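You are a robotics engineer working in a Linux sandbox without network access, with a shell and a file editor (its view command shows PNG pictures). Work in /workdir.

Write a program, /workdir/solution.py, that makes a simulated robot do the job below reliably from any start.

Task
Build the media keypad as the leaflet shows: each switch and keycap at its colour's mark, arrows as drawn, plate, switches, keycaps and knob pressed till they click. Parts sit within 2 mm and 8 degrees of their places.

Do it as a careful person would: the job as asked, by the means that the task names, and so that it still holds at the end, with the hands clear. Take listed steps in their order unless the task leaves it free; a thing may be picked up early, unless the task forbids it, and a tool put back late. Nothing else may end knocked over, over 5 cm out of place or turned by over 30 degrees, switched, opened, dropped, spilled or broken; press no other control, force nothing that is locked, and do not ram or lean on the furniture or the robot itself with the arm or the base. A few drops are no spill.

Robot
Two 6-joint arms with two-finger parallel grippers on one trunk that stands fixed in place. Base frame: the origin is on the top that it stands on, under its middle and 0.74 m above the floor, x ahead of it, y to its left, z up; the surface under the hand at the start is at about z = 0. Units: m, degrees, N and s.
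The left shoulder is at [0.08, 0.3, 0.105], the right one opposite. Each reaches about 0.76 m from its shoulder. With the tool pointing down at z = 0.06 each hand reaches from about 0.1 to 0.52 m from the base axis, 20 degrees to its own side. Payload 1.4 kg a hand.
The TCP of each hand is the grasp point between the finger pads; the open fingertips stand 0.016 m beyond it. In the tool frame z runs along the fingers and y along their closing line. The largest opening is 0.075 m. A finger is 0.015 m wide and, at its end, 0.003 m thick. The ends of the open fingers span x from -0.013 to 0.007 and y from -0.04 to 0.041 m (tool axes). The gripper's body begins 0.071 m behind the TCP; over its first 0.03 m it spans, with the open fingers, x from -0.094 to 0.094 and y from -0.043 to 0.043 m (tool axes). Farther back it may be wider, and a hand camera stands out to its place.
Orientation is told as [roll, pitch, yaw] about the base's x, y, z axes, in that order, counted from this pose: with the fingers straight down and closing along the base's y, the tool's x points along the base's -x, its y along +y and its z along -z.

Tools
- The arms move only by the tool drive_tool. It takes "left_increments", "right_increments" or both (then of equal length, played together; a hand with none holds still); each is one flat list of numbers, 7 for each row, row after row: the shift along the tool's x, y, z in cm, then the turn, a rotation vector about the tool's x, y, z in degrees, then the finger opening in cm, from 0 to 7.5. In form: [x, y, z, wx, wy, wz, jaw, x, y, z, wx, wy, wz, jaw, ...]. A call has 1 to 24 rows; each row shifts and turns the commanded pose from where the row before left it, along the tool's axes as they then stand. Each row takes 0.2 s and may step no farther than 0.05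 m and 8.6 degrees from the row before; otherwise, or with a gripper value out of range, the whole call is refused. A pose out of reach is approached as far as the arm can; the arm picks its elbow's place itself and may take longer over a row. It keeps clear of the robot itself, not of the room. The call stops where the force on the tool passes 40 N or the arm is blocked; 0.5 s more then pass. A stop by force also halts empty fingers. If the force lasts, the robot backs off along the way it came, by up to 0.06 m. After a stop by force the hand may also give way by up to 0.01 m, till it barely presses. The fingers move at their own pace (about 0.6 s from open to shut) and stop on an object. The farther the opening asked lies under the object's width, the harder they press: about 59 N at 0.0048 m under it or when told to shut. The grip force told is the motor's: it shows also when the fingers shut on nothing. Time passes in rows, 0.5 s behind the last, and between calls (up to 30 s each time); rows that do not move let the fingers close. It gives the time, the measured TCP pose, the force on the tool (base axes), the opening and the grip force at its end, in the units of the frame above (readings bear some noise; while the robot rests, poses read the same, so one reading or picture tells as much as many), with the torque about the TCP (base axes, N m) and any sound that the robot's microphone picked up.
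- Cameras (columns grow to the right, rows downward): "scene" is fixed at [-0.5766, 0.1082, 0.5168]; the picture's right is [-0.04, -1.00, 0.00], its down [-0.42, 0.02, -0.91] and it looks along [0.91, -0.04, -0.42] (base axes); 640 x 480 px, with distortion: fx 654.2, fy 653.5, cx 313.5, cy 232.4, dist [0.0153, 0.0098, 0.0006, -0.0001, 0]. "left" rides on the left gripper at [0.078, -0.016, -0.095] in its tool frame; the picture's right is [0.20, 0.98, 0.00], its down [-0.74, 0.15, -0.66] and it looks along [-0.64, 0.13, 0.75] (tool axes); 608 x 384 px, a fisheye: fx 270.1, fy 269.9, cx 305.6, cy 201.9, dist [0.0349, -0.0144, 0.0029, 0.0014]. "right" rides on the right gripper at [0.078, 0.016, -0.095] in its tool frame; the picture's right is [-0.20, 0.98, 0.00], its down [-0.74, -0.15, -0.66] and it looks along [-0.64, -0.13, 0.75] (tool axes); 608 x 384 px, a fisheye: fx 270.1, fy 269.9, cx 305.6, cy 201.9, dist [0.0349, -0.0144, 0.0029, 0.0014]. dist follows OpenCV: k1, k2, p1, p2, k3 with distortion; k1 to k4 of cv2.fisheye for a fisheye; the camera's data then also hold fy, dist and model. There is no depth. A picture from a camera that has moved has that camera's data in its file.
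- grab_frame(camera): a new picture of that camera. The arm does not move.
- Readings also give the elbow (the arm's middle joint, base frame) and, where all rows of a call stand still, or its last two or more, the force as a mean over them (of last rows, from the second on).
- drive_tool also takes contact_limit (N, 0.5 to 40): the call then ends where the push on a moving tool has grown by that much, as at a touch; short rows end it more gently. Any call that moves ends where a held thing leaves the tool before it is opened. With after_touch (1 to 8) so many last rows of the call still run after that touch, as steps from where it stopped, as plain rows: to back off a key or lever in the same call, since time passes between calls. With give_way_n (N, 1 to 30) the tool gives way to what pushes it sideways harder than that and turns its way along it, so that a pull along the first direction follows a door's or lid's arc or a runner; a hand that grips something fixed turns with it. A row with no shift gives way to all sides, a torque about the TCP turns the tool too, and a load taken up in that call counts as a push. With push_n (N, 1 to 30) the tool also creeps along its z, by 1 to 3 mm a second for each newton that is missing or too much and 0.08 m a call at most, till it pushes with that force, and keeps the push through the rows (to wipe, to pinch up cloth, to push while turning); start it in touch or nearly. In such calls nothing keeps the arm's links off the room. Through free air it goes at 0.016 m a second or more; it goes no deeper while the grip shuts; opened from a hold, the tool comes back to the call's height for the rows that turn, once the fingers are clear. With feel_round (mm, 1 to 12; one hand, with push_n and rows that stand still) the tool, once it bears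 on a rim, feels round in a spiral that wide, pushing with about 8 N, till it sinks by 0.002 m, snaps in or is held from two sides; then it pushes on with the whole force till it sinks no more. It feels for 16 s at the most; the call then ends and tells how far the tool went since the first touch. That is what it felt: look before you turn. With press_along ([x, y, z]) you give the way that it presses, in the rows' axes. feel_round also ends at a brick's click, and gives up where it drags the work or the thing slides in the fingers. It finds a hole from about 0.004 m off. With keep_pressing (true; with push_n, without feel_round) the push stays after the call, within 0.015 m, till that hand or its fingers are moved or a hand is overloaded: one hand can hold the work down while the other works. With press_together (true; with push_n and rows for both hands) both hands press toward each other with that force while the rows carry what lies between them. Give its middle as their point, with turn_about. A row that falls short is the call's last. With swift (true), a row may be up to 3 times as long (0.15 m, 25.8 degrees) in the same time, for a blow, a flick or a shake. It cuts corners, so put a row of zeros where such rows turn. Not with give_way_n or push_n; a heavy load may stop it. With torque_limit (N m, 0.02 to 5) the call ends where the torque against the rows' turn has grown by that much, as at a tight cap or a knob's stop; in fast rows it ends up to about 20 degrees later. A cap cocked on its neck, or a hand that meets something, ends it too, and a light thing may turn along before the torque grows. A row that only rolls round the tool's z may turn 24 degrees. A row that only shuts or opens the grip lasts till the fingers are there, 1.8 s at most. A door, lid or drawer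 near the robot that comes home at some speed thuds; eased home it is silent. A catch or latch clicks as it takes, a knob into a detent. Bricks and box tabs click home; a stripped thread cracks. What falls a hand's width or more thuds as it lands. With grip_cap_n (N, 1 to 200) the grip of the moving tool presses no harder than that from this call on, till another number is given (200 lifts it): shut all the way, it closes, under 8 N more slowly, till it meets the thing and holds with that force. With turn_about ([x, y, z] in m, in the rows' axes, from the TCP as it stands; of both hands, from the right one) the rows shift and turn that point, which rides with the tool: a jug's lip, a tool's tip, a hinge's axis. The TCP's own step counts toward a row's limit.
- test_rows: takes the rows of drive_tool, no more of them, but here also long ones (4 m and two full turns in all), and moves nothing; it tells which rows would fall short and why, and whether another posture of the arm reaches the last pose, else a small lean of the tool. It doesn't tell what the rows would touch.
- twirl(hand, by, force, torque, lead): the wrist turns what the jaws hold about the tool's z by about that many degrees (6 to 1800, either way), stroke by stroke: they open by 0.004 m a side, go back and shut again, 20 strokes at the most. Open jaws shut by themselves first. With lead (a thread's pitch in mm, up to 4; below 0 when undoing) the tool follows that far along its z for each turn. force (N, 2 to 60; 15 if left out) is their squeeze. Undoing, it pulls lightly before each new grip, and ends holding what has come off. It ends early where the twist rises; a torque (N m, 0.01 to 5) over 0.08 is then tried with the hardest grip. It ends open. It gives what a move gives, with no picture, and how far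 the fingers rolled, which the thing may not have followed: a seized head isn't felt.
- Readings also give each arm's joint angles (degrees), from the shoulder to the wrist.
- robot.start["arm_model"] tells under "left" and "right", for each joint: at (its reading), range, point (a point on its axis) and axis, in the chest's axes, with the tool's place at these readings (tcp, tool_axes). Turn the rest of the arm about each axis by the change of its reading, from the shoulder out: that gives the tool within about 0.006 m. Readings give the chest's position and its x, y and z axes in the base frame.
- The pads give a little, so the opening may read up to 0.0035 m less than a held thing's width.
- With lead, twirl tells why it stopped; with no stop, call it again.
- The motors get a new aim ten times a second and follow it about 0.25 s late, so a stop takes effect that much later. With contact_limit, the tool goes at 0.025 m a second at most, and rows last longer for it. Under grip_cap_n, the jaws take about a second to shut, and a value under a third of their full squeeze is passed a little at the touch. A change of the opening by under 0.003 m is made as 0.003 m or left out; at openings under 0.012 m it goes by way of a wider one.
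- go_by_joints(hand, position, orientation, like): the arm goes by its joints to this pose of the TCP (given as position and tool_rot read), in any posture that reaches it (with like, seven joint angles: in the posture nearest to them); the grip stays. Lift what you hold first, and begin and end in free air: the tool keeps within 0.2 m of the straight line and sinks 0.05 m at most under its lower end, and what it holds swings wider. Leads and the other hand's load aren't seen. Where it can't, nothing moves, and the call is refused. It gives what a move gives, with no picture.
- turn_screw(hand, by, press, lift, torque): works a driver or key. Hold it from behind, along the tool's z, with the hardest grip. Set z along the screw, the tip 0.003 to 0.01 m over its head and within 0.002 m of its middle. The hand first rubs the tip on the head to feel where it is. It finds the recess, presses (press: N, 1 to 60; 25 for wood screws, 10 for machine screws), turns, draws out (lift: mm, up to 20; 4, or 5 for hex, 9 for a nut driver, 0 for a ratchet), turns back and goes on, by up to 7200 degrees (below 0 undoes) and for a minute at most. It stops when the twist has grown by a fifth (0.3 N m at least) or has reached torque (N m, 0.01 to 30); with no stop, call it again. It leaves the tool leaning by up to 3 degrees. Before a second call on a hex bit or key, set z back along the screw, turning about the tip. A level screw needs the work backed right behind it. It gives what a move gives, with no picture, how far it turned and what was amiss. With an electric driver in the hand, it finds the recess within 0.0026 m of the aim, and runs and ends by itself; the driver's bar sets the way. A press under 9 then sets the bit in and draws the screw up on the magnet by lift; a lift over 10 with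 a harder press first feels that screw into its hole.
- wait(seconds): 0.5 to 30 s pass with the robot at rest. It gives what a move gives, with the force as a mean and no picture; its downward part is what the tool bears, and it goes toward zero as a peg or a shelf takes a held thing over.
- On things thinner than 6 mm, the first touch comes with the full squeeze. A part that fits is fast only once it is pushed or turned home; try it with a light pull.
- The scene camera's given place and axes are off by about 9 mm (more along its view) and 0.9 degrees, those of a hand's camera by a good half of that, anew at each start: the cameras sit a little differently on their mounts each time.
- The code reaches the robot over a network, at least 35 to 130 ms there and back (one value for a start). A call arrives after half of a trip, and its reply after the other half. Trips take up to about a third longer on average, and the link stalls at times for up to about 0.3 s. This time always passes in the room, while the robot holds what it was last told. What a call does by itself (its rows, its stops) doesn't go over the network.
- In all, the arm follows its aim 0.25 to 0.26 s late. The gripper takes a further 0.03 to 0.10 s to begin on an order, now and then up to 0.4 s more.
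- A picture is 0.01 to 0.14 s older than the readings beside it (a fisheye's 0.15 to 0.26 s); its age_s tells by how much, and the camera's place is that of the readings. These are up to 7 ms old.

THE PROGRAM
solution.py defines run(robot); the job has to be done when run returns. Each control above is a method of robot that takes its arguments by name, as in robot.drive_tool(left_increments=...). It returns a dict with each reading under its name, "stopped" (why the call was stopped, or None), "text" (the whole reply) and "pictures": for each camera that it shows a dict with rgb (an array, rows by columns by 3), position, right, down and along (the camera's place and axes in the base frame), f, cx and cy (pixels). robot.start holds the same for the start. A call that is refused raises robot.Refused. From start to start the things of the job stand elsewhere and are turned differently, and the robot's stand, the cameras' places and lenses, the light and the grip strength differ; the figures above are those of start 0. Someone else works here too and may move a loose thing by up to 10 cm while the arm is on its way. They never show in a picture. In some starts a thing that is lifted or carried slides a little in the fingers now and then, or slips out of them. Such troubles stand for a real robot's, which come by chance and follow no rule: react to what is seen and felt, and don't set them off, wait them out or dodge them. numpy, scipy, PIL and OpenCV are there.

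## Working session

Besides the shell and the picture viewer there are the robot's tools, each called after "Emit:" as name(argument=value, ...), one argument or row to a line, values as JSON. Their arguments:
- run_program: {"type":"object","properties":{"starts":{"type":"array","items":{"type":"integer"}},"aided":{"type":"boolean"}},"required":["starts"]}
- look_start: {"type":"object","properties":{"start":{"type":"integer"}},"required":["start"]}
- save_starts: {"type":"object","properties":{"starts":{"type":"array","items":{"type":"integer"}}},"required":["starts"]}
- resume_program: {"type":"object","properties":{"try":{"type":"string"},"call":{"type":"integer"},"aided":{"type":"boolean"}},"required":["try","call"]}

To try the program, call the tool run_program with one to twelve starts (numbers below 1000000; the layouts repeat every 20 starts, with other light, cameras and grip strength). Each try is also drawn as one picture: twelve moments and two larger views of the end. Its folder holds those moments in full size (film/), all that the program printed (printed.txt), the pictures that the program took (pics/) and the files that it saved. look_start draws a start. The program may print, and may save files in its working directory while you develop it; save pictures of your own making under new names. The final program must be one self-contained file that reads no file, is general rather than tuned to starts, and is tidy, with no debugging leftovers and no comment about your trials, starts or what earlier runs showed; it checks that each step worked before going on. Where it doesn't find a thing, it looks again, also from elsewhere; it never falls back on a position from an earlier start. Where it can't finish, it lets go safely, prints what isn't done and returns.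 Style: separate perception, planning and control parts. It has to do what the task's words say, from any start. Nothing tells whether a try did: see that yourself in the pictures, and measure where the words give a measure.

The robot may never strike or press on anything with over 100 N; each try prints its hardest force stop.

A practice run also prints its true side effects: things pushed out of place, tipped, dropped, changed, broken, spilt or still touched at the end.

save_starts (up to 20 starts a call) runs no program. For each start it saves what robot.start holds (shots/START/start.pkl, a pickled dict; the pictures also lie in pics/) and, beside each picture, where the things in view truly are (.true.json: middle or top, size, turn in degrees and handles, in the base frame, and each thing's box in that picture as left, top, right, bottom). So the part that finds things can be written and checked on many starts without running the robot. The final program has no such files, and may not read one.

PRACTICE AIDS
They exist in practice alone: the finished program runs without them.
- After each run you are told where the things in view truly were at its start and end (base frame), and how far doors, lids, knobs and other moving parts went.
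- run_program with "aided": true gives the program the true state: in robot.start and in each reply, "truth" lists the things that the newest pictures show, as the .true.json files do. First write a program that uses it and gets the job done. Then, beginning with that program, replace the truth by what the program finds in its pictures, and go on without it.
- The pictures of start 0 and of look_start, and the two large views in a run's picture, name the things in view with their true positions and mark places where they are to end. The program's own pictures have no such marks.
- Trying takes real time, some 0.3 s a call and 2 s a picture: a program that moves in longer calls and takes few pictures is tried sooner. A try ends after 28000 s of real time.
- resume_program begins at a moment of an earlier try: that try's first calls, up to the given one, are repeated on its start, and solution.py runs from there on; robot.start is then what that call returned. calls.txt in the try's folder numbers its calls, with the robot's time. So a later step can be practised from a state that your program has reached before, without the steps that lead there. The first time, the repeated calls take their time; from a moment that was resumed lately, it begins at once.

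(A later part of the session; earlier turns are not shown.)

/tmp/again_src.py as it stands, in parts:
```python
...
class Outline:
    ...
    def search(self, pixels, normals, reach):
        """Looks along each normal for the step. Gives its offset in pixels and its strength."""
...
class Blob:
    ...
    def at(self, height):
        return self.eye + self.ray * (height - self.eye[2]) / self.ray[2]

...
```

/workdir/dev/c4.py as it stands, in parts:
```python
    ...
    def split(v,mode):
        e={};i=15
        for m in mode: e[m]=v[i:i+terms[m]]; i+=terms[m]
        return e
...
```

View /workdir/v/a.png

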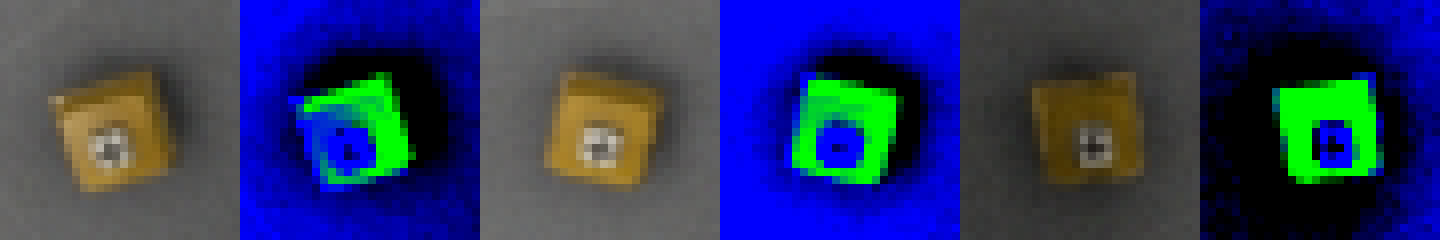

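```bash
cd /workdir/dev; cat > gs.py <<'E'
import re,glob,sys,pickle,numpy as np,collections
rows=[]
for d in sorted(glob.glob(f'/workdir/runs/{sys.argv[1]}_start*')):
    L=pickle.load(open(d+'/rec.pkl','rb')); T={}; at={}
    for k,e in enumerate(L):
        for t in e[2].get('truth') or []: T[t['name']]=t
        if e[2].get('truth'): at[k]=dict(T)
    del L
    for line in open(d+'/notes.txt'):
        m=re.match(r'\[(\d+) \d+\]    guess (\w+) \[\s*(\S+)\s+(\S+)\s*\] a(\d+) d(\d+) (\w+) (\S+) s(\S+) y(\S+) t(\d+)',line)
        if not m or m[7]=='board': continue
        T=at.get(int(m[1])) or {}; p=np.array([float(m[3]),float(m[4])])
        near=[(np.linalg.norm(np.array(t['centre'][:2])*1000-p),n,t) for n,t in T.items() if n.startswith(m[2]) or (m[2]=='black' and 'knob' in n)]
        dd,n,t=min(near,key=lambda x:x[0],default=(99,'',{}))
        kind='none' if dd>28 else 'right' if n.endswith(m[7]) and abs(t.get('tilt',0)-int(m[11]))<20 else 'tilt' if n.endswith(m[7]) else 'other'
        rows.append((kind,m[2]=='black',float(m[8]),float(m[9]),int(m[6]),d[-2:],int(m[1]),m[2],m[7],int(m[5]),int(m[11])))
for black in (False,True):
  for kind in ('right','tilt','other','none'):
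    R=np.array([r[2:5] for r in rows if r[0]==kind and r[1]==black]).reshape(-1,3)
    print('black' if black else 'colour',kind,len(R)); print(np.histogram2d(R[:,1],R[:,0],([0,.6,.75,.85,1.01],[0,.45,.65,.8,1.0,1.3,9]))[0].astype(int).tolist())
print([r[5:]+r[2:5] for r in rows if r[0]!='right' and r[2]<.8 and r[3]>.75][:30])
E
python gs.py 018
```

```text
colour right 291
[[0, 0, 0, 0, 0, 0], [0, 0, 4, 0, 2, 3], [3, 9, 4, 3, 6, 1], [165, 46, 20, 18, 5, 2]]
colour tilt 19
[[0, 0, 0, 1, 1, 7], [0, 1, 0, 1, 0, 2], [0, 0, 0, 0, 1, 1], [2, 0, 0, 2, 0, 0]]
colour other 19
[[0, 0, 0, 2, 2, 9], [0, 0, 1, 0, 0, 0], [0, 0, 1, 0, 0, 0], [1, 2, 0, 1, 0, 0]]
colour none 86
[[0, 1, 0, 3, 2, 40], [0, 0, 0, 2, 2, 20], [0, 1, 1, 1, 2, 4], [3, 3, 0, 1, 0, 0]]
black right 21
[[0, 0, 0, 0, 0, 0], [0, 0, 0, 0, 0, 0], [0, 0, 0, 0, 0, 0], [20, 1, 0, 0, 0, 0]]
black tilt 0
[[0, 0, 0, 0, 0, 0], [0, 0, 0, 0, 0, 0], [0, 0, 0, 0, 0, 0], [0, 0, 0, 0, 0, 0]]
black other 0
[[0, 0, 0, 0, 0, 0], [0, 0, 0, 0, 0, 0], [0, 0, 0, 0, 0, 0], [0, 0, 0, 0, 0, 0]]
black none 390
[[1, 0, 1, 12, 49, 282], [1, 0, 2, 8, 5, 21], [0, 1, 2, 0, 1, 3], [0, 0, 0, 0, 0, 1]]
[('41', 219, 'green', 'keycap', 116, 99, 0.35, 0.94, 168), ('42', 299, 'green', 'keycap', 169, 178, 0.25, 0.87, 227), ('42', 427, 'purple', 'switch', 110, 29, 0.58, 0.86, 159), ('43', 118, 'green', 'keycap', 328, 2, 0.16, 0.99, 231), ('43', 161, 'red', 'switch', 208, 3, 0.54, 0.77, 228), ('43', 161, 'yellow', 'keycap', 319, 2, 0.47, 1.0, 227), ('43', 169, 'green', 'switch', 208, 2, 0.42, 0.94, 223), ('43', 169, 'blue', 'switch', 190, 1, 0.45, 0.91, 212), ('43', 176, 'purple', 'switch', 223, 2, 0.4, 0.85, 230), ('45', 261, 'purple', 'switch', 88, 16, 0.38, 0.95, 147), ('47', 94, 'black', 'knob', 173, 94, 0.69, 0.83, 155), ('48', 34, 'red', 'switch', 66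, 5, 0.64, 0.95, 234), ('49', 195, 'black', 'knob', 182, 94, 0.77, 0.83, 212), ('51', 10, 'green', 'keycap', 586, 170, 0.67, 0.8, 232), ('52', 11, 'green', 'keycap', 83, 94, 0.58, 0.93, 221)]
```

```bash
cd /workdir; cat > dev/n.sh <<'E'
#!/bin/bash
# n.sh RUN k0 k1 [extra exclude pattern]
awk -v a=$2 -v b=$3 '{k=substr($1,2)+0} k>=a&&k<=b' /workdir/runs/$1/notes.txt | grep -v "${4:-fit \|route\|press\|guess\|arrow\|viewpoint}" | sed 's/  */ /g; s/key switch/sw/; s/keycap/cap/; s/circuit //; s/switch plate/plate/; s/keypad case/case/' | cut -c1-170
E
chmod +x dev/n.sh; dev/n.sh 018_start43 36 395
```

```text
[46 66] GRIP board 10.7 [ 0.36 -0.88 0.36]
[49 68] HELD board 10.7 [ 0.4 0.1 0.1 0.3 -0.1 0.1]
[49 68] leg board left cost 4.97 0.0 tilt 29.91 to [278.31 225.28 15.41] SEAT
[52 73] FOUND red cap [155.3 187.9 3. ] yaw 43 tilt 0 | true [176. 186. 6.] yaw -136 tilt 0
[67 91] TRY board [0. 0.] True [-0.4 -0.1 1.9 -1. 1.8 -0.4] F [-0.9 -0.8 2.7]
[74 97] SEATED board True [-0.5 -1.4 0.7 0.5 0.3 -0.3] [298. 229. 25.] yaw -25 tilt 0
[74 97] leg plate left cost 1.06 1.02 tilt 0.0 to [277.76 225.77 17. ] SEAT
[87 110] GRIP plate 51.0 [ 0.1 -0.29 0.15]
[90 112] HELD plate 51.0 [ 0.1 -0.1 -0.9 -0.2 -0.3 -0.1]
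[90 112] leg plate left cost 1.5 0.0 tilt 0.36 to [276.98 225.57 17. ] SEAT
[91 115] TEXT stopped in row 6 (left hand): the held thing left the tool; the commanded pose is now the measured one stopped in row 6 (left hand): the held thing left the
[92 116] HITCH the plate slipped out of the fingers
[97 125] FOUND plate [437.2 253.4 6.8] yaw -106 tilt 12 | true [457. 265. 12.] yaw -103 tilt 12
[97 125] leg plate left cost 11.25 3.7 tilt 30.0 to [277.83 225.18 17. ] SEAT
[112 144] GRIP plate 51.2 [-0.91 0.51 -0.19]
[115 147] HELD plate 51.2 [ 0.2 -0. -0.5 0.2 0.4 0.3]
[115 147] leg plate left cost 7.18 0.0 tilt 29.64 to [278.91 225.14 17. ] SEAT
[118 153] FOUND green cap [255. 5.2 3.1] yaw 19 tilt 2 | true [287. 8. 6.] yaw 21 tilt 0
[118 153] FOUND purple cap [188.6 136. 2. ] yaw -1 tilt 2 | true [215. 136. 6.] yaw -179 tilt 0
[118 153] HITCH the case does not lie as it did
[136 177] FOUND case [279.9 225.6 -0. ] yaw -27 tilt 1 | true [298. 229. 12.] yaw -25 tilt 0
[136 177] leg plate left cost 14.28 0.0 tilt 29.6 to [280.02 225.69 16.97] SEAT
[154 200] TRY plate [0. 0.] False [-0.8 0. 4.8 0. 1.1 0.2] F [ 1.4 -0.6 5. ]
[157 201] leg plate left cost 20.94 0.0 tilt 35.09 to [120. 120. 0.1] STOPOVER
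[161 208] FOUND red sw [141.5 -39.9 4.6] yaw 42 tilt 2 | true [173. -39. 14.] yaw -135 tilt 0
[161 208] FOUND yellow cap [ 75.3 -41.9 1.1] yaw -150 tilt 2 | true [108. -45. 6.] yaw -146 tilt 0
[161 208] HITCH something lies where the part was to be set down
[161 208] leg plate left cost 22.78 0.0 tilt 35.15 to [ 20. 120. 0.1] STOPOVER
[165 218] HITCH something lies where the part was to be set down
[165 218] leg plate left cost 32.43 0.0 tilt 35.13 to [ 300. -110. 0.1] STOPOVER
[169 230] FOUND green sw [ 169.6 -107.2 -0.2] yaw -6 tilt 2 | true [ 205. -105. 9.] yaw 176 tilt 0
[169 230] FOUND blue sw [226.3 -27.2 0.8] yaw 42 tilt 1 | true [256. -23. 9.] yaw 44 tilt 0
[169 230] HITCH something lies where the part was to be set down
[169 230] leg plate left cost 32.48 0.0 tilt 35.06 to [ 250. -160. 0.1] STOPOVER
[171 240] TEXT None left hand out of reach, approached as far as the arm can: row 13 (row 13: the arm would meet the other arm; short by 0.009 m and 5.0 degrees)
[172 240] HITCH the left arm was stopped on its way
[172 240] leg plate left cost 40.53 0.0 tilt 35.06 to [ 250. -160. 0.1] STOPOVER
[174 244] TEXT None the left forearm leant on something, up to 5 N
[176 245] FOUND purple sw [166.4 -14. 3.8] yaw 44 tilt 1 | true [197. -15. 14.] yaw -135 tilt 0
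[183 253] leg plate right cost 17.97 0.0 tilt 0.0 to [290. -70. 0.1] STOPOVER
[184 259] TEXT None the left forearm leant on something, up to 9 N
[188 263] HITCH the plate does not lie as it did
[188 263] leg plate right cost 21.91 1.97 tilt 30.0 to [310. -60. 0.1] STOPOVER
[199 274] GRIP plate 51.0 [ 0.48 -0.62 0.38]
[202 276] HELD plate 51.0 [ 0.2 -0. 0.1 -0. -0.4 -0. ]
[202 276] leg plate right cost 19.89 0.0 tilt 29.61 to [310. -60. 0.1] STOPOVER
[213 289] leg plate left cost 12.15 5.12 tilt 0.0 to [290.89 227.49 17.08] SEAT
[226 306] GRIP plate 51.0 [-0.16 -0.61 0.53]
[229 309] HELD plate 51.0 [ 0.7 -0.1 0.4 -0.1 -0.1 -0.1]
[229 309] leg plate left cost 7.0 0.0 tilt 0.1 to [290.84 227.43 17.09] SEAT
[243 327] TRY plate [0. 0.] True [-1.3 -0.6 2.2 -0.6 2. -0. ] F [-2.3 0.8 3.9]
[247 331] TEXT None heard: snap
[253 337] SEATED plate True [-0.8 -1. 1. 0.7 0.4 -0.1] [298. 229. 19.] yaw -25 tilt 0
[253 337] leg red sw left cost 3.28 2.37 tilt 15.0 to [232.61 255.46 14.71] SEAT
[257 342] FOUND blue cap [ 17.9 -93.3 1.4] yaw 140 tilt 2 | true [ 32. -97. 6.] yaw 142 tilt 0
[269 354] GRIP red sw 13.2 [ 0.02 -0.38 -0.11]
[272 356] HELD red sw 13.2 [-1.4 0.2 1.6 0.1 -3.2 0.3]
[272 356] leg red sw left cost 0.54 0.0 tilt 11.79 to [232.67 255.62 14.7 ] SEAT
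[286 372] TRY red sw [0. 0.] True [-1.6 -0.8 1.9 -1.6 2.9 0.1] F [-2. -0.3 6.4]
[307 393] TRY red sw [0. 0.] True [-0.8 -0.2 2.3 -0.5 2.6 0.2] F [-1.7 0.6 4.7]
[318 404] TRY red sw [0.9 0. ] True [-2. -0.2 2.4 -1.6 2.4 0.2] F [0. 0.6 6.2]
[335 422] TRY red sw [0. 0.9] True [-1.1 -0.9 2.7 -0.2 2.5 -0.2] F [-1.4 1.3 6.3]
[356 443] TRY red sw [-0.9 0. ] True [-0.7 -0.6 2.7 -0.5 2.5 0.1] F [-0.5 1.1 5.6]
[368 455] TRY red sw [-0. -0.9] True [-1.1 1. -1.5 -1.4 2.4 0.6] F [-1.9 2.3 2.7]
[369 456] TEXT None heard: snap
[375 460] SEATED red sw True [ 0.3 -1.6 -1.8 -0.1 -0.7 -0.5] [240. 256. 23.] yaw -25 tilt 0
[378 465] FOUND volume knob [417. 32.2 0.6] yaw -5 tilt 1 | true [429. 39. 8.] yaw 17 tilt 0
```

```bash
cd /workdir; dev/n.sh 018_start43 0 60 "route\|guess\|arrow\|viewpoint"; dev/n.sh 018_start43 115 140 "route\|guess\|arrow\|viewpoint\|FOUND\|leg\|HELD"; cat > dev/cal.py <<'E'
"""final calibration and FOUND errors: python cal.py 018"""
import re,glob,sys,numpy as np
np.set_printoptions(suppress=True,precision=0)
for d in sorted(glob.glob(f'/workdir/runs/{sys.argv[1]}_start*')):
    E=[];M=[]
    for line in open(d+'/notes.txt'):
        m=re.search(r'FOUND.*?\[(.*?)\] yaw.*true \[(.*?)\]',line)
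        if m: E.append(np.array(m[1].split(),float)[:2]-np.array(m[2].split(),float)[:2])
        m=re.search(r'fit .* sup (\S+) like \S+ m (\S+)',line)
        if m and float(m[1])>.6: M.append(float(m[2]))
    print(d[-2:],'median err',np.median(E,0),'m50 %.1f m90 %.1f over40 %d of %d'%(*np.percentile(M,(50,90)),sum(np.array(M)>40),len(M)))
E
python dev/cal.py 018
```

```text
[0 0] FOUND plate [513. 241.8 16.7] yaw -125 tilt 3 | true [507. 231. 16.] yaw -129 tilt 0
[8 10] fit plate len 416 sup 0.92 like 1.00 m 13.3
[8 10] FOUND case [284.7 228. 0. ] yaw -25 tilt 0 | true [298. 229. 12.] yaw -25 tilt 0
[11 14] fit case len 155 sup 0.94 like 0.97 m 5.6
[11 14] fit plate len 671 sup 0.79 like 1.00 m 26.5
[11 14] FOUND board [514.5 131.6 -0.1] yaw 38 tilt 1 | true [537. 144. 10.] yaw 40 tilt 0
[14 20] fit case len 193 sup 0.84 like 1.00 m 9.1
[20 31] fit case len 183 sup 0.90 like 1.00 m 0.7
[35 55] LEAFLET (array([499., -2.]), -42, 'centre', array([570., -66.])) 0.49 | true [604. -30. 133.] yaw -131 tilt 0
[35 55] leg board left cost 7.93 2.83 tilt 30.0 to [277.73 227.4 15.41] SEAT
[39 61] fit board len 614 sup 0.98 like 0.99 m 22.1
[39 61] fit plate len 468 sup 0.99 like 0.95 m 2.8
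[42 63] fit board len 533 sup 0.99 like 1.00 m 1.9
[45 65] fit board len 428 sup 0.98 like 0.98 m 0.8
[46 66] GRIP board 10.7 [ 0.36 -0.88 0.36]
[49 68] fit board len 511 sup 0.97 like 0.98 m 1.4
[49 68] fit board len 511 sup 0.97 like 0.98 m 0.1
[49 68] fit plate len 408 sup 1.00 like 0.95 m 13.0
[49 68] HELD board 10.7 [ 0.4 0.1 0.1 0.3 -0.1 0.1]
[49 68] leg board left cost 4.97 0.0 tilt 29.91 to [278.31 225.28 15.41] SEAT
[52 73] fit board len 516 sup 0.97 like 0.98 m 0.3
[52 73] fit case len 403 sup 0.89 like 0.90 m 3.1
[52 73] fit board len 516 sup 0.97 like 0.98 m 0.1
[52 73] FOUND red cap [155.3 187.9 3. ] yaw 43 tilt 0 | true [176. 186. 6.] yaw -136 tilt 0
[55 77] fit board len 506 sup 0.99 like 0.99 m 0.5
[55 77] fit case len 218 sup 0.71 like 0.95 m 6.9
[58 79] fit board len 511 sup 1.00 like 0.99 m 0.3
[115 147] fit plate len 1676 sup 0.85 like 0.88 m 1.1
[115 147] fit case len 317 sup 0.99 like 1.00 m 0.9
[115 147] fit plate len 1676 sup 0.85 like 0.88 m 0.0
[118 153] fit plate len 1667 sup 0.90 like 0.91 m 0.8
[118 153] fit case len 494 sup 0.93 like 0.99 m 50.6
[118 153] fit plate len 1667 sup 0.90 like 0.91 m 0.2
[118 153] HITCH the case does not lie as it did
[121 158] fit plate len 1676 sup 0.90 like 0.81 m 0.6
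[121 158] fit plate len 1676 sup 0.90 like 0.81 m 0.2
[124 161] fit plate len 1676 sup 0.93 like 0.82 m 0.0
[124 161] fit plate len 1676 sup 0.92 like 0.82 m 0.0
[127 164] fit plate len 1676 sup 0.88 like 0.83 m 0.1
[127 164] fit plate len 1676 sup 0.88 like 0.83 m 0.0
[130 168] fit plate len 1676 sup 0.91 like 0.80 m 0.1
[130 168] fit plate len 1676 sup 0.91 like 0.80 m 0.1
[130 168] fit red cap len 124 sup 1.00 like 1.00 m 4.2
[130 168] fit purple cap len 107 sup 1.00 like 1.00 m 11.2
[133 171] fit plate len 1677 sup 0.91 like 0.77 m 0.1
[133 171] fit plate len 1677 sup 0.92 like 0.77 m 0.0
[136 177] fit plate len 1677 sup 0.94 like 0.86 m 0.2
[136 177] fit plate len 1677 sup 0.94 like 0.86 m 0.1
[139 182] fit plate len 1652 sup 0.93 like 0.89 m 197.4
[139 182] fit plate len 1656 sup 0.92 like 0.89 m 1.5
[139 182] fit case len 498 sup 0.95 like 1.00 m 22.7
[139 182] fit plate len 1659 sup 0.92 like 0.89 m 0.0
[139 182] fit green cap len 115 sup 1.00 like 1.00 m 2.6
[139 182] fit purple cap len 144 sup 0.84 like 1.00 m 1.1
40 median err [-3. -0.] m50 2.9 m90 11.0 over40 3 of 298
41 median err [4. 1.] m50 2.1 m90 9.4 over40 3 of 269
42 median err [ 1. -2.] m50 2.6 m90 11.8 over40 3 of 658
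43 median err [-22.  -2.] m50 3.1 m90 12.4 over40 5 of 253
45 median err [-5. -4.] m50 2.4 m90 12.8 over40 9 of 275
46 median err [-2.  4.] m50 3.7 m90 9.7 over40 0 of 114
47 median err [-6. -1.] m50 2.3 m90 7.5 over40 1 of 283
48 median err [3. 5.] m50 3.1 m90 16.5 over40 7 of 186
49 median err [ 5. -1.] m50 3.2 m90 12.4 over40 3 of 296
51 median err [11.  2.] m50 2.3 m90 8.2 over40 1 of 308
52 median err [-8.  5.] m50 2.8 m90 9.9 over40 1 of 302
53 median err [-7. -0.] m50 3.4 m90 11.7 over40 1 of 293
```

```bash
cd /workdir; wc -l src/*; cat src/a_geometry.py src/b_shapes.py
```

```text
   189 src/a_geometry.py
   234 src/b_shapes.py
   224 src/c_view.py
   244 src/d_belief.py
   507 src/e_sight.py
   244 src/f_plan.py
   145 src/h_control.py
   356 src/i_job.py
  2143 total
"""Builds the media keypad: board, plate, five switches, five keycaps and the knob.

Lengths are in mm and angles in degrees unless said otherwise. A pose is a 4x4 matrix.
A twist is a shift and a rotation vector (rad) about a frame's own origin, in its parent's axes.
"""
import contextlib
import itertools
from dataclasses import dataclass

import cv2
import numpy as np
from scipy.linalg import block_diag
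from scipy.spatial import ConvexHull
from scipy.spatial.transform import Rotation

# ======================================================================================
# Geometry
# ======================================================================================

DEG = np.pi / 180
X, Y, Z = np.eye(3)
POINTING_DOWN = np.diag([-1.0, 1.0, -1.0])


def spin(vector):
    """Rotation matrix of a rotation vector (rad)."""
    return cv2.Rodrigues(np.array(vector, float))[0]


def spin_about(axis, angles):
    """Rotation matrices about the axis of that number, for one angle (rad) or a stack of them."""
    cross = np.cross(np.eye(3), np.eye(3)[axis])
    angles = np.asarray(angles)[..., None, None]
    return np.eye(3) + np.sin(angles) * cross + (1 - np.cos(angles)) * cross @ cross


def spin_vector(rotation):
    return Rotation.from_matrix(rotation).as_rotvec()


def pose(position=(0, 0, 0), rotation=None):
    matrix = np.eye(4)
    matrix[:3, 3] = position
    if rotation is not None:
        matrix[:3, :3] = rotation
    return matrix


def turn(axis, degrees):
    return pose(rotation=spin(axis * degrees * DEG))


def shift(x=0.0, y=0.0, z=0.0):
    return pose((x, y, z))


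def inverse(frame):
    return pose(-frame[:3, :3].T @ frame[:3, 3], frame[:3, :3].T)


def apply(frame, points):
    """Points in the parent of one frame, or of each of a stack of frames."""
    if frame.ndim == 2:
        return np.asarray(points, float) @ frame[:3, :3].T + frame[:3, 3]
    return points @ frame[:, :3, :3].transpose(0, 2, 1) + frame[:, None, :3, 3]


def moved(frame, twist):
    return pose(frame[:3, 3] + twist[:3], spin(twist[3:]) @ frame[:3, :3])


def twist_between(start, end):
    return np.r_[end[:3, 3] - start[:3, 3], spin_vector(end[:3, :3] @ start[:3, :3].T)]


def gap(start, end):
    """Distance and angle between two poses."""
    twist = twist_between(start, end)
    return np.linalg.norm(twist[:3]), np.linalg.norm(twist[3:]) / DEG


def carried_twist(lever):
    """Matrix that takes a body's twist to the twist of a frame at that lever from its origin."""
    matrix = np.eye(6)
    matrix[:3, 3:] = np.cross(np.eye(3), lever).T
    return matrix


def twist_axes(rotation):
    return np.kron(np.eye(2), rotation)


def unit(vectors):
    return vectors / (np.linalg.norm(vectors, axis=-1, keepdims=True) + 1e-12)


def spread(shifts, turns):
    """Covariance of a twist from its standard deviations in mm and degrees."""
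    return np.diag(np.r_[np.ones(3) * shifts, np.ones(3) * turns * DEG] ** 2)


def ramp(values, low, high):
    """Rises from 0 at low to 1 at high."""
    return np.clip((values - low) / (high - low), 0, 1)


def tilt(frames):
    """Angle between the vertical and the z axis of a frame, or of each of a stack of them."""
    return np.arccos(frames[..., 2, 2].clip(-1, 1)) / DEG


def distance_to_segment(points, start, end):
    along = end - start
    share = (((points - start) * along).sum(-1, keepdims=True) / (along * along).sum(-1, keepdims=True)).clip(0, 1)
    return np.linalg.norm(points - start - share * along, axis=-1)


class Solid:
    """A convex body of one tone, with convex holes through it. With no step its edges are not looked for."""

    def __init__(self, tone, vertices, holes=(), step=1.5):
        self.tone, self.step = tone, step
        self.vertices = np.array(vertices, float)
        self.holes = [Solid(tone, hole, step=step and min(step, 2.5)) for hole in holes]
        self.centre = self.vertices.mean(0)
        self.radius = np.linalg.norm(self.vertices - self.centre, axis=1).max()
        hull = ConvexHull(self.vertices)
        self.planes = hull.equations[np.unique(hull.equations.round(4), axis=0, return_index=True)[1]]
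        edges = [np.delete(hull.simplices[face], corner)
                 for face, neighbours in enumerate(hull.neighbors)
                 for corner, other in enumerate(neighbours)
                 if other > face and hull.equations[face, :3] @ hull.equations[other, :3] < 0.9999]
        self.samples = self._sample(np.array(edges), step)

    def placed(self, frame, step):
        return Solid(self.tone, apply(frame, self.vertices), [apply(frame, hole.vertices) for hole in self.holes], step)

    def _sample(self, edges, step):
        """Points along the edges, as the edge's two vertices, the share of the way and the count."""
        lengths = np.linalg.norm(self.vertices[edges[:, 1]] - self.vertices[edges[:, 0]], axis=1)
        counts = (np.maximum(1, np.round(lengths / (step or 1))) * (lengths > 0.3) * bool(step)).astype(int)
        shares = np.array([(k + 0.5) / n for n in counts for k in range(n)])
        return (*np.repeat(edges, counts, axis=0).T, shares, np.repeat(counts, counts))

    def edge_points(self):
        """Points on all edges, and the piece of edge that each stands for."""
        first, second, shares, counts = self.samples
        along = self.vertices[second] - self.vertices[first]
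        own = (self.vertices[first] + shares[:, None] * along, along / counts[:, None])
        return [np.vstack(part) for part in zip(own, *(hole.edge_points() for hole in self.holes))]

    def _span(self, eye, rays):
        slope = rays @ self.planes[:, :3].T
        slope[slope == 0] = 1e-12
        reach = -(self.planes[:, :3] @ eye + self.planes[:, 3]) / slope
        return np.where(slope < 0, reach, 0).max(1), np.where(slope > 0, reach, np.inf).min(1)

    def depth(self, eye, rays):
        """How far each ray goes till it meets the solid; infinite where it misses."""
        depth = np.full(len(rays), np.inf)
        offset = self.centre - eye
        near = np.flatnonzero(offset @ offset - (rays @ offset) ** 2 < self.radius ** 2)
        if len(near):
            enter, leave = self._span(eye, rays[near])
            for hole in self.holes:
                start, end = hole._span(eye, rays[near])
                enter = np.where((start <= enter + 1e-4) & (enter < end), end + 1e-4, enter)
            depth[near] = np.where(enter < leave, enter, np.inf)
        return depth


def ring(radius, z, x=0.0, y=0.0, sides=16):
    angles = np.arange(sides) * 2 * np.pi / sides
    radius = radius / np.cos(np.pi / sides) ** (2 / 3)
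    return np.c_[x + radius * np.cos(angles), y + radius * np.sin(angles), np.full(sides, z)]


def rectangle(half_x, half_y, z, x=0.0, y=0.0, corner=0.0):
    """Outline of a level rectangle with rounded corners."""
    angles = np.array([0, 45, 90]) * DEG if corner else np.zeros(1)
    quarter = np.c_[half_x + corner * (np.cos(angles) - 1), half_y + corner * (np.sin(angles) - 1)]
    outline = np.vstack([quarter * signs for signs in itertools.product((1, -1), repeat=2)])
    return np.c_[outline + (x, y), np.full(len(outline), z)]


def prism(outline, height):
    return np.vstack([outline, outline + height * Z])


# ======================================================================================
# The parts and the robot, as known beforehand
# ======================================================================================
# The keypad's x points toward the knob and the colour marks lie at -y. Each part's origin
# is the middle of its lowest face when it stands as it will in the keypad.

COLOURS = ("red", "yellow", "green", "blue", "purple")
KEY_X = dict(zip(COLOURS, (-64, -41, -18, 5, 28)))
KNOB_X = 58
PINS = ((-81, 15), (-81, -15), (81, 0))


def bore(radius, low, high, x=0.0, y=0.0):
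    return prism(ring(radius, low, x, y, 12), high - low)


def taper(low_half, low, high_half, high, corner=0.0):
    return np.vstack([rectangle(low_half, low_half, low, corner=corner), rectangle(high_half, high_half, high, corner=corner)])


def case_shape():
    solids = [Solid("black", prism(rectangle(87.4, 22.6, 3, corner=1.5), 9), step=4),
              *(Solid("black", prism(rectangle(72, 3.5, 12, y=y), 3.3), step=8) for y in (-15.6, 15.6)),
              Solid("black", prism(rectangle(88, 23.5, 0), 4), step=None)]
    for pin in PINS:
        solids.append(Solid("brass", bore(3.7, 12, 15.4, *pin)))
        solids.append(Solid("brass", np.vstack([bore(2.2, 15.4, 21.8, *pin), ring(0.8, 24, *pin, 12)])))
    return solids


def board_shape():
    holes = [bore(2.88, 0, 1.4, *pin) for pin in PINS] + [bore(2.27, 0, 1.4, x) for x in KEY_X.values()]
    return [Solid("board", prism(rectangle(88, 23.95, 0, corner=3), 1.4), holes, step=4),
            Solid("steel", prism(rectangle(6, 6, 1.4, KNOB_X), 5.2), step=None),
            Solid("steel", bore(3, 6.6, 19, KNOB_X)),
            Solid("steel", prism(rectangle(4.5, 3.7, 1.4, 40, 20.5), 3.2), step=None)]


def plate_shape():
    holes = [bore(2.92, -0.1, 5, *pin) for pin in PINS]
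    holes += [taper(7.3, -0.1, 7.17, 5) + x * X for x in (*KEY_X.values(), KNOB_X)]
    holes.append(prism(rectangle(6, 6, -0.1, 40, 21), 5.1))
    marks = [Solid(colour, prism(rectangle(6.96, 2.95, 5, x, -19), 0.03), step=3) for colour, x in KEY_X.items()]
    return [Solid("white", prism(rectangle(89, 26, -0.1, corner=3.5), 5.1), holes, step=4), *marks]


def switch_shape(colour):
    return [Solid("black", prism(ring(1.9, 0, sides=8), 3)),
            Solid("black", taper(6.6, 3, 6.97, 7.56, 0.94)),
            Solid(colour, taper(7.68, 7.56, 7.68, 8.65)),
            Solid(colour, taper(7.66, 8.65, 6.58, 13.95, 1.84)),
            Solid("white", taper(2.63, 13.95, 2.63, 17.98), step=1.2)]


CAP_TOP = 10.93


def keycap_shape(colour):
    def arrow(back, tip, half):
        return np.array([(back, -half, CAP_TOP), (back, half, CAP_TOP), (tip, 0, CAP_TOP)])

    double = [arrow(-4.04, -0.29, 2.88), arrow(0.23, 4.04, 2.88)]
    signs = {"red": [ring(3.1, CAP_TOP, sides=12)], "yellow": [half * (-1, 1, 1) for half in double],
             "green": [arrow(-2.18, 3.28, 4.25)], "blue": double, "purple": [rectangle(2.85, 2.85, CAP_TOP)]}
    body = np.vstack([rectangle(9.03, 9.03, 0, corner=2.23), rectangle(7.71, 7.71, CAP_TOP, corner=1.95)])
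    return [Solid(colour, body), *(Solid("white", prism(sign, 0.05), step=1.2) for sign in signs[colour])]


def knob_shape():
    rings = [ring(radius, z, sides=24) for radius, z in ((10.66, 0), (10.66, 14.4), (10.4, 14.9))]
    return [Solid("black", np.vstack(rings), step=2.5)]


# One finger in the tool's frame, with its pad at y = 0: its cross sections from tip to root.
TIP_X, TIP_Z = 1.5, 15.5
FINGER = ([(6.9, 0, TIP_Z), (6.9, 2.8, TIP_Z), (-3.9, 0, TIP_Z), (-3.9, 2.8, TIP_Z), (-15.7, 0, 2.6)],
          [(7.05, 0.86, -11.7), (7.05, 7.5, -11.7), (-28.7, 0.86, -11.7), (-28.7, 4, -11.7)],
          [(7, 3.4, -53.9), (7, 25.2, -53.9), (-66.3, 3.4, -53.9), (-66.3, 8, -53.9)],
          [(7, 4.4, -78.4), (7, 25, -78.4), (-86, 4.4, -78.4), (-86, 12, -78.4)])


def fingers_shape(opening):
    return [Solid("finger", (np.array(low + high) + opening / 2 * Y) * (1, side, 1), step=3)
            for side in (1, -1) for low, high in zip(FINGER, FINGER[1:])]


def hand_probes(opening):
    """Points on the outside of the fingers, the gripper's body, the camera and the wrist."""
    heights = (-78.4, -53.9, -11.7, 2.6, TIP_Z)
    sections = [(7, 25, -86, 12), (7, 25, -66, 8), (7, 7.5, -29, 4), (7, 5, -16, 2), (7, 2.8, -3.9, 2.8)]
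    finger = [(7, 0, TIP_Z), (-3.9, 0, TIP_Z), (-16, 0, 2.6)]
    for z in (TIP_Z, 9, 2.6, -4.5, -12, -25, -40, -54, -71):
        corners = np.array([np.interp(z, heights, values) for values in zip(*sections)])
        finger += [(*point, z) for point in np.linspace(corners[:2], corners[2:], 4)]
    finger = np.array(finger) + opening / 2 * Y
    boxes = (((-92, 10), (-45, 0, 45), (-72, -101)), ((63, 97), (-33, 33), (-83, -117)), ((-80, -8), (-36, 36), (-140, -210)))
    return np.vstack([finger, finger * (1, -1, 1), *(list(itertools.product(*box)) for box in boxes)])


def hand_balls(opening, sign):
    """Centres and radii of the balls that the robot keeps clear of itself."""
    finger = np.array([(0, 0, 8, 11), (-10, -1, -31, 26), (-13, 8, -65, 29), (-78, 10, -63, 24)]) + (0, opening / 2, 0, 0)
    balls = np.vstack([finger, finger * (1, -1, 1, 1), (-43, 0, -119, 32), (-48, 0, -180, 43), (84, sign * 19, -115, 20)])
    return balls[:, :3], balls[:, 3]


@dataclass
class Design:
    """What the leaflet tells of a part, and how it is handled."""

    name: str
    solids: list
    tone: str               # the colour by which it is spotted
    seat: tuple = ()        # its origin in the keypad
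    turns: tuple = (0,)     # the turns about its upright at which it looks the same
    rests: tuple = ()       # the other ways in which it may lie, as turns about its x and y
    widths: dict = None     # for each turn of the fingers about its upright, the width between them
    grip: tuple = ()        # the point that is gripped
    floor: float = 0        # how low the fingers may reach on it
    rim: float = 0          # how high over its seat it is caught when the aim is off
    force: float = 0        # the hardest push (N) to make it click; none where it only lies in place
    crown: tuple = ()       # the point on which a fingertip may press it home

    def resting(self):
        """Its poses on a level top, upright first."""
        points = np.vstack([solid.vertices for solid in self.solids])
        frames = [turn(X, roll) @ turn(Y, pitch) for roll, pitch in ((0, 0), *self.rests)]
        return [shift(z=-apply(frame, points)[:, 2].min()) @ frame for frame in frames]

    def grasps(self):
        """Tool poses in its frame, with their widths. However the tool is pitched, it reaches to the floor."""
        for yaw, width in self.widths.items():
            for pitch in range(-180, 180, 15):
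                slant = abs((pitch + 45) % 90 - 45) * DEG
                depth = (self.grip[2] - self.floor - 5.4 * np.sin(slant)) / np.cos(slant)
                axes = turn(Z, yaw) @ pose(rotation=POINTING_DOWN) @ turn(Y, pitch)
                yield shift(*self.grip) @ axes @ shift(-TIP_X, 0, depth - TIP_Z), width


def designs():
    """The case, then the other parts in the leaflet's order."""
    quarters = (0, 90, 180, 270)
    yield Design("keypad case", case_shape(), "brass")
    yield Design("circuit board", board_shape(), "green", (0, 0, 15.4), rests=((0, 12), (0, -12), (0, 25), (0, -25)),
                 widths=dict.fromkeys(quarters, 12), grip=(KNOB_X, 0, 4.5), floor=2.8, rim=8.6)
    yield Design("switch plate", plate_shape(), "white", (0, 0, 17),
                 widths={0: 52, 180: 52}, grip=(0, 0, 2.5), floor=0.8, rim=7, force=32, crown=(0, 15, 5))
    for colour, x in KEY_X.items():
        yield Design(colour + " key switch", switch_shape(colour), colour, (x, 0, 14.44), quarters, ((0, 99), (0, 31)),
                     widths=dict.fromkeys(quarters, 15), grip=(0, 0, 12), floor=10.5, rim=4.6, force=20, crown=(0, 0, 18))
    for colour, x in KEY_X.items():
        yield Design(colour + " keycap", keycap_shape(colour), colour, (x, 0, 30.3),
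                     quarters if colour in ("red", "purple") else (0,), ((97, 0), (-97, 0), (0, 97), (0, -97), (180, 0)),
                     widths=dict.fromkeys(quarters, 17.5), grip=(0, 0, 5.5), floor=3.5, rim=2.2, force=24)
    twelfths = tuple(range(0, 360, 30))
    yield Design("volume knob", knob_shape(), "black", (KNOB_X, 0, 24), twelfths, ((0, 90),),
                 widths=dict.fromkeys(twelfths, 21.3), grip=(0, 0, 7.5), floor=5, rim=10.5, force=32, crown=(0, 0, 15))


class Chain:
    """The links of one arm: swivel, shoulder, elbow, wrist pitch, wrist yaw and roll."""

    LOW = np.array([-148, -88, 2, -88, 2, -118.0])
    HIGH = np.array([173, 118, 175, 88, 178, 118.0])
    SHOULDER = np.array([20, 0, 105.0])
    UPPER, FORE, BEND, WRIST = 264.0, 252.25, 13.77, 74.5
    TOOL = np.array([44, 0, 165.9])
    PARKED = np.array([0, -20, 115, 82, 90, 0.0])

    def __init__(self, side):
        self.sign = 1 if side == "right" else -1
        self.foot = np.array([60, -self.sign * 300.0, 0])

    def skeleton(self, joints):
        """Places of the shoulder, the elbow and the two wrist axes, for one set of joint angles or a stack."""
        swivel, shoulder, elbow, pitch = np.moveaxis(joints, -1, 0)[:4, ..., None] * DEG
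        outward = np.cos(swivel) * X + self.sign * np.sin(swivel) * Y
        slopes = (shoulder, shoulder + elbow - self.BEND * DEG, shoulder + elbow + pitch)
        points = [self.foot + self.SHOULDER[0] * outward + self.SHOULDER[2] * Z]
        for length, slope in zip((self.UPPER, self.FORE, self.WRIST), slopes):
            points.append(points[-1] + length * (np.sin(slope) * outward + np.cos(slope) * Z))
        return points

    def tool(self, joints):
        swivel, shoulder, elbow, pitch, yaw, roll = np.moveaxis(joints, -1, 0) * DEG
        axes = (spin_about(2, self.sign * swivel) @ spin_about(1, shoulder + elbow + pitch)
                @ spin_about(0, self.sign * (yaw - np.pi / 2)) @ spin_about(2, self.sign * roll))
        tools = np.tile(np.eye(4), (*np.shape(swivel), 1, 1))
        tools[..., :3, :3], tools[..., :3, 3] = axes, self.skeleton(joints)[-1] + axes @ self.TOOL
        return tools

    def slopes(self, joints, point=(0, 0, 0)):
        """Twist of a point of the tool per degree of each joint."""
        here, *nudged = self.tool(np.vstack([joints, joints + 0.01 * np.eye(6)])) @ pose(point)
        return np.array([twist_between(here, there) for there in nudged]).T / 0.01

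    def joints(self, tools):
        """Joint angles for one tool pose or a stack of them; NaN where out of reach."""
        axes = tools[..., :3, :3]
        wrist = tools[..., :3, 3] - axes @ self.TOOL - self.foot
        swivel = np.arctan2(wrist[..., 1], wrist[..., 0])
        cos, sin = np.cos(swivel)[..., None], np.sin(swivel)[..., None]
        ahead = cos * axes[..., 0, :] + sin * axes[..., 1, :]
        aside = cos * axes[..., 1, :] - sin * axes[..., 0, :]
        slope = np.arctan2(ahead[..., 2], axes[..., 2, 2]) % (2 * np.pi)
        out = np.hypot(wrist[..., 0], wrist[..., 1]) - self.SHOULDER[0] - self.WRIST * np.sin(slope)
        up = wrist[..., 2] - self.SHOULDER[2] - self.WRIST * np.cos(slope)
        fold = (out ** 2 + up ** 2 - self.UPPER ** 2 - self.FORE ** 2) / (2 * self.UPPER * self.FORE)
        fold = np.arccos(np.where(np.abs(fold) < 1, fold, np.nan))
        shoulder = np.arctan2(out, up) - np.arctan2(self.FORE * np.sin(fold), self.UPPER + self.FORE * np.cos(fold))
        elbow = fold + self.BEND * DEG
        yaw = np.pi / 2 - self.sign * np.arcsin(aside[..., 2].clip(-1, 1))
        roll = self.sign * np.arctan2(aside[..., 0], aside[..., 1])
        return np.stack([self.sign * swivel, shoulder, elbow, slope - shoulder - elbow, yaw, roll], -1) / DEG

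    def margin(self, joints):
        """Degrees left to the nearest joint limit or to a stretched elbow."""
        low = np.maximum(self.LOW, (-180, -180, self.BEND + 12, -180, 0, -180))
        return np.nan_to_num(np.minimum(joints - low, self.HIGH - joints).min(-1), nan=-90)

    def clearance(self, joints, centres, radii):
        """Room left between balls on the tool and the robot itself, the other arm being parked."""
        shoulder, elbow, wrist, _ = (point[:, None] for point in self.skeleton(joints))
        hand = apply(self.tool(joints), centres)
        balls = np.concatenate([hand, wrist, (2 * wrist + elbow) / 3], 1) * (1, -self.sign, 1)
        capsules = (((0, 0, 0), (0, 0, 22), 53), ((7, 0, 74), (-257, 0, 674), 23),
                    ((65, 220, 40), (65, 380, 40), 32), ((65, -220, 40), (65, -380, 40), 32),
                    ((80, -300, 105), (-10, -300, 353), 50), ((210, -300, 160), (215, -300, 250), 60),
                    ((215, -300, 260), (215, -300, 400), 105))
        room = np.min([distance_to_segment(balls, np.array(start), np.array(end)) - radius
                       for start, end, radius in capsules], axis=0) - np.r_[radii, 40, 35]
        return np.minimum(room.min(1), (distance_to_segment(hand, shoulder, elbow) - radii - 43).min(1))
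```

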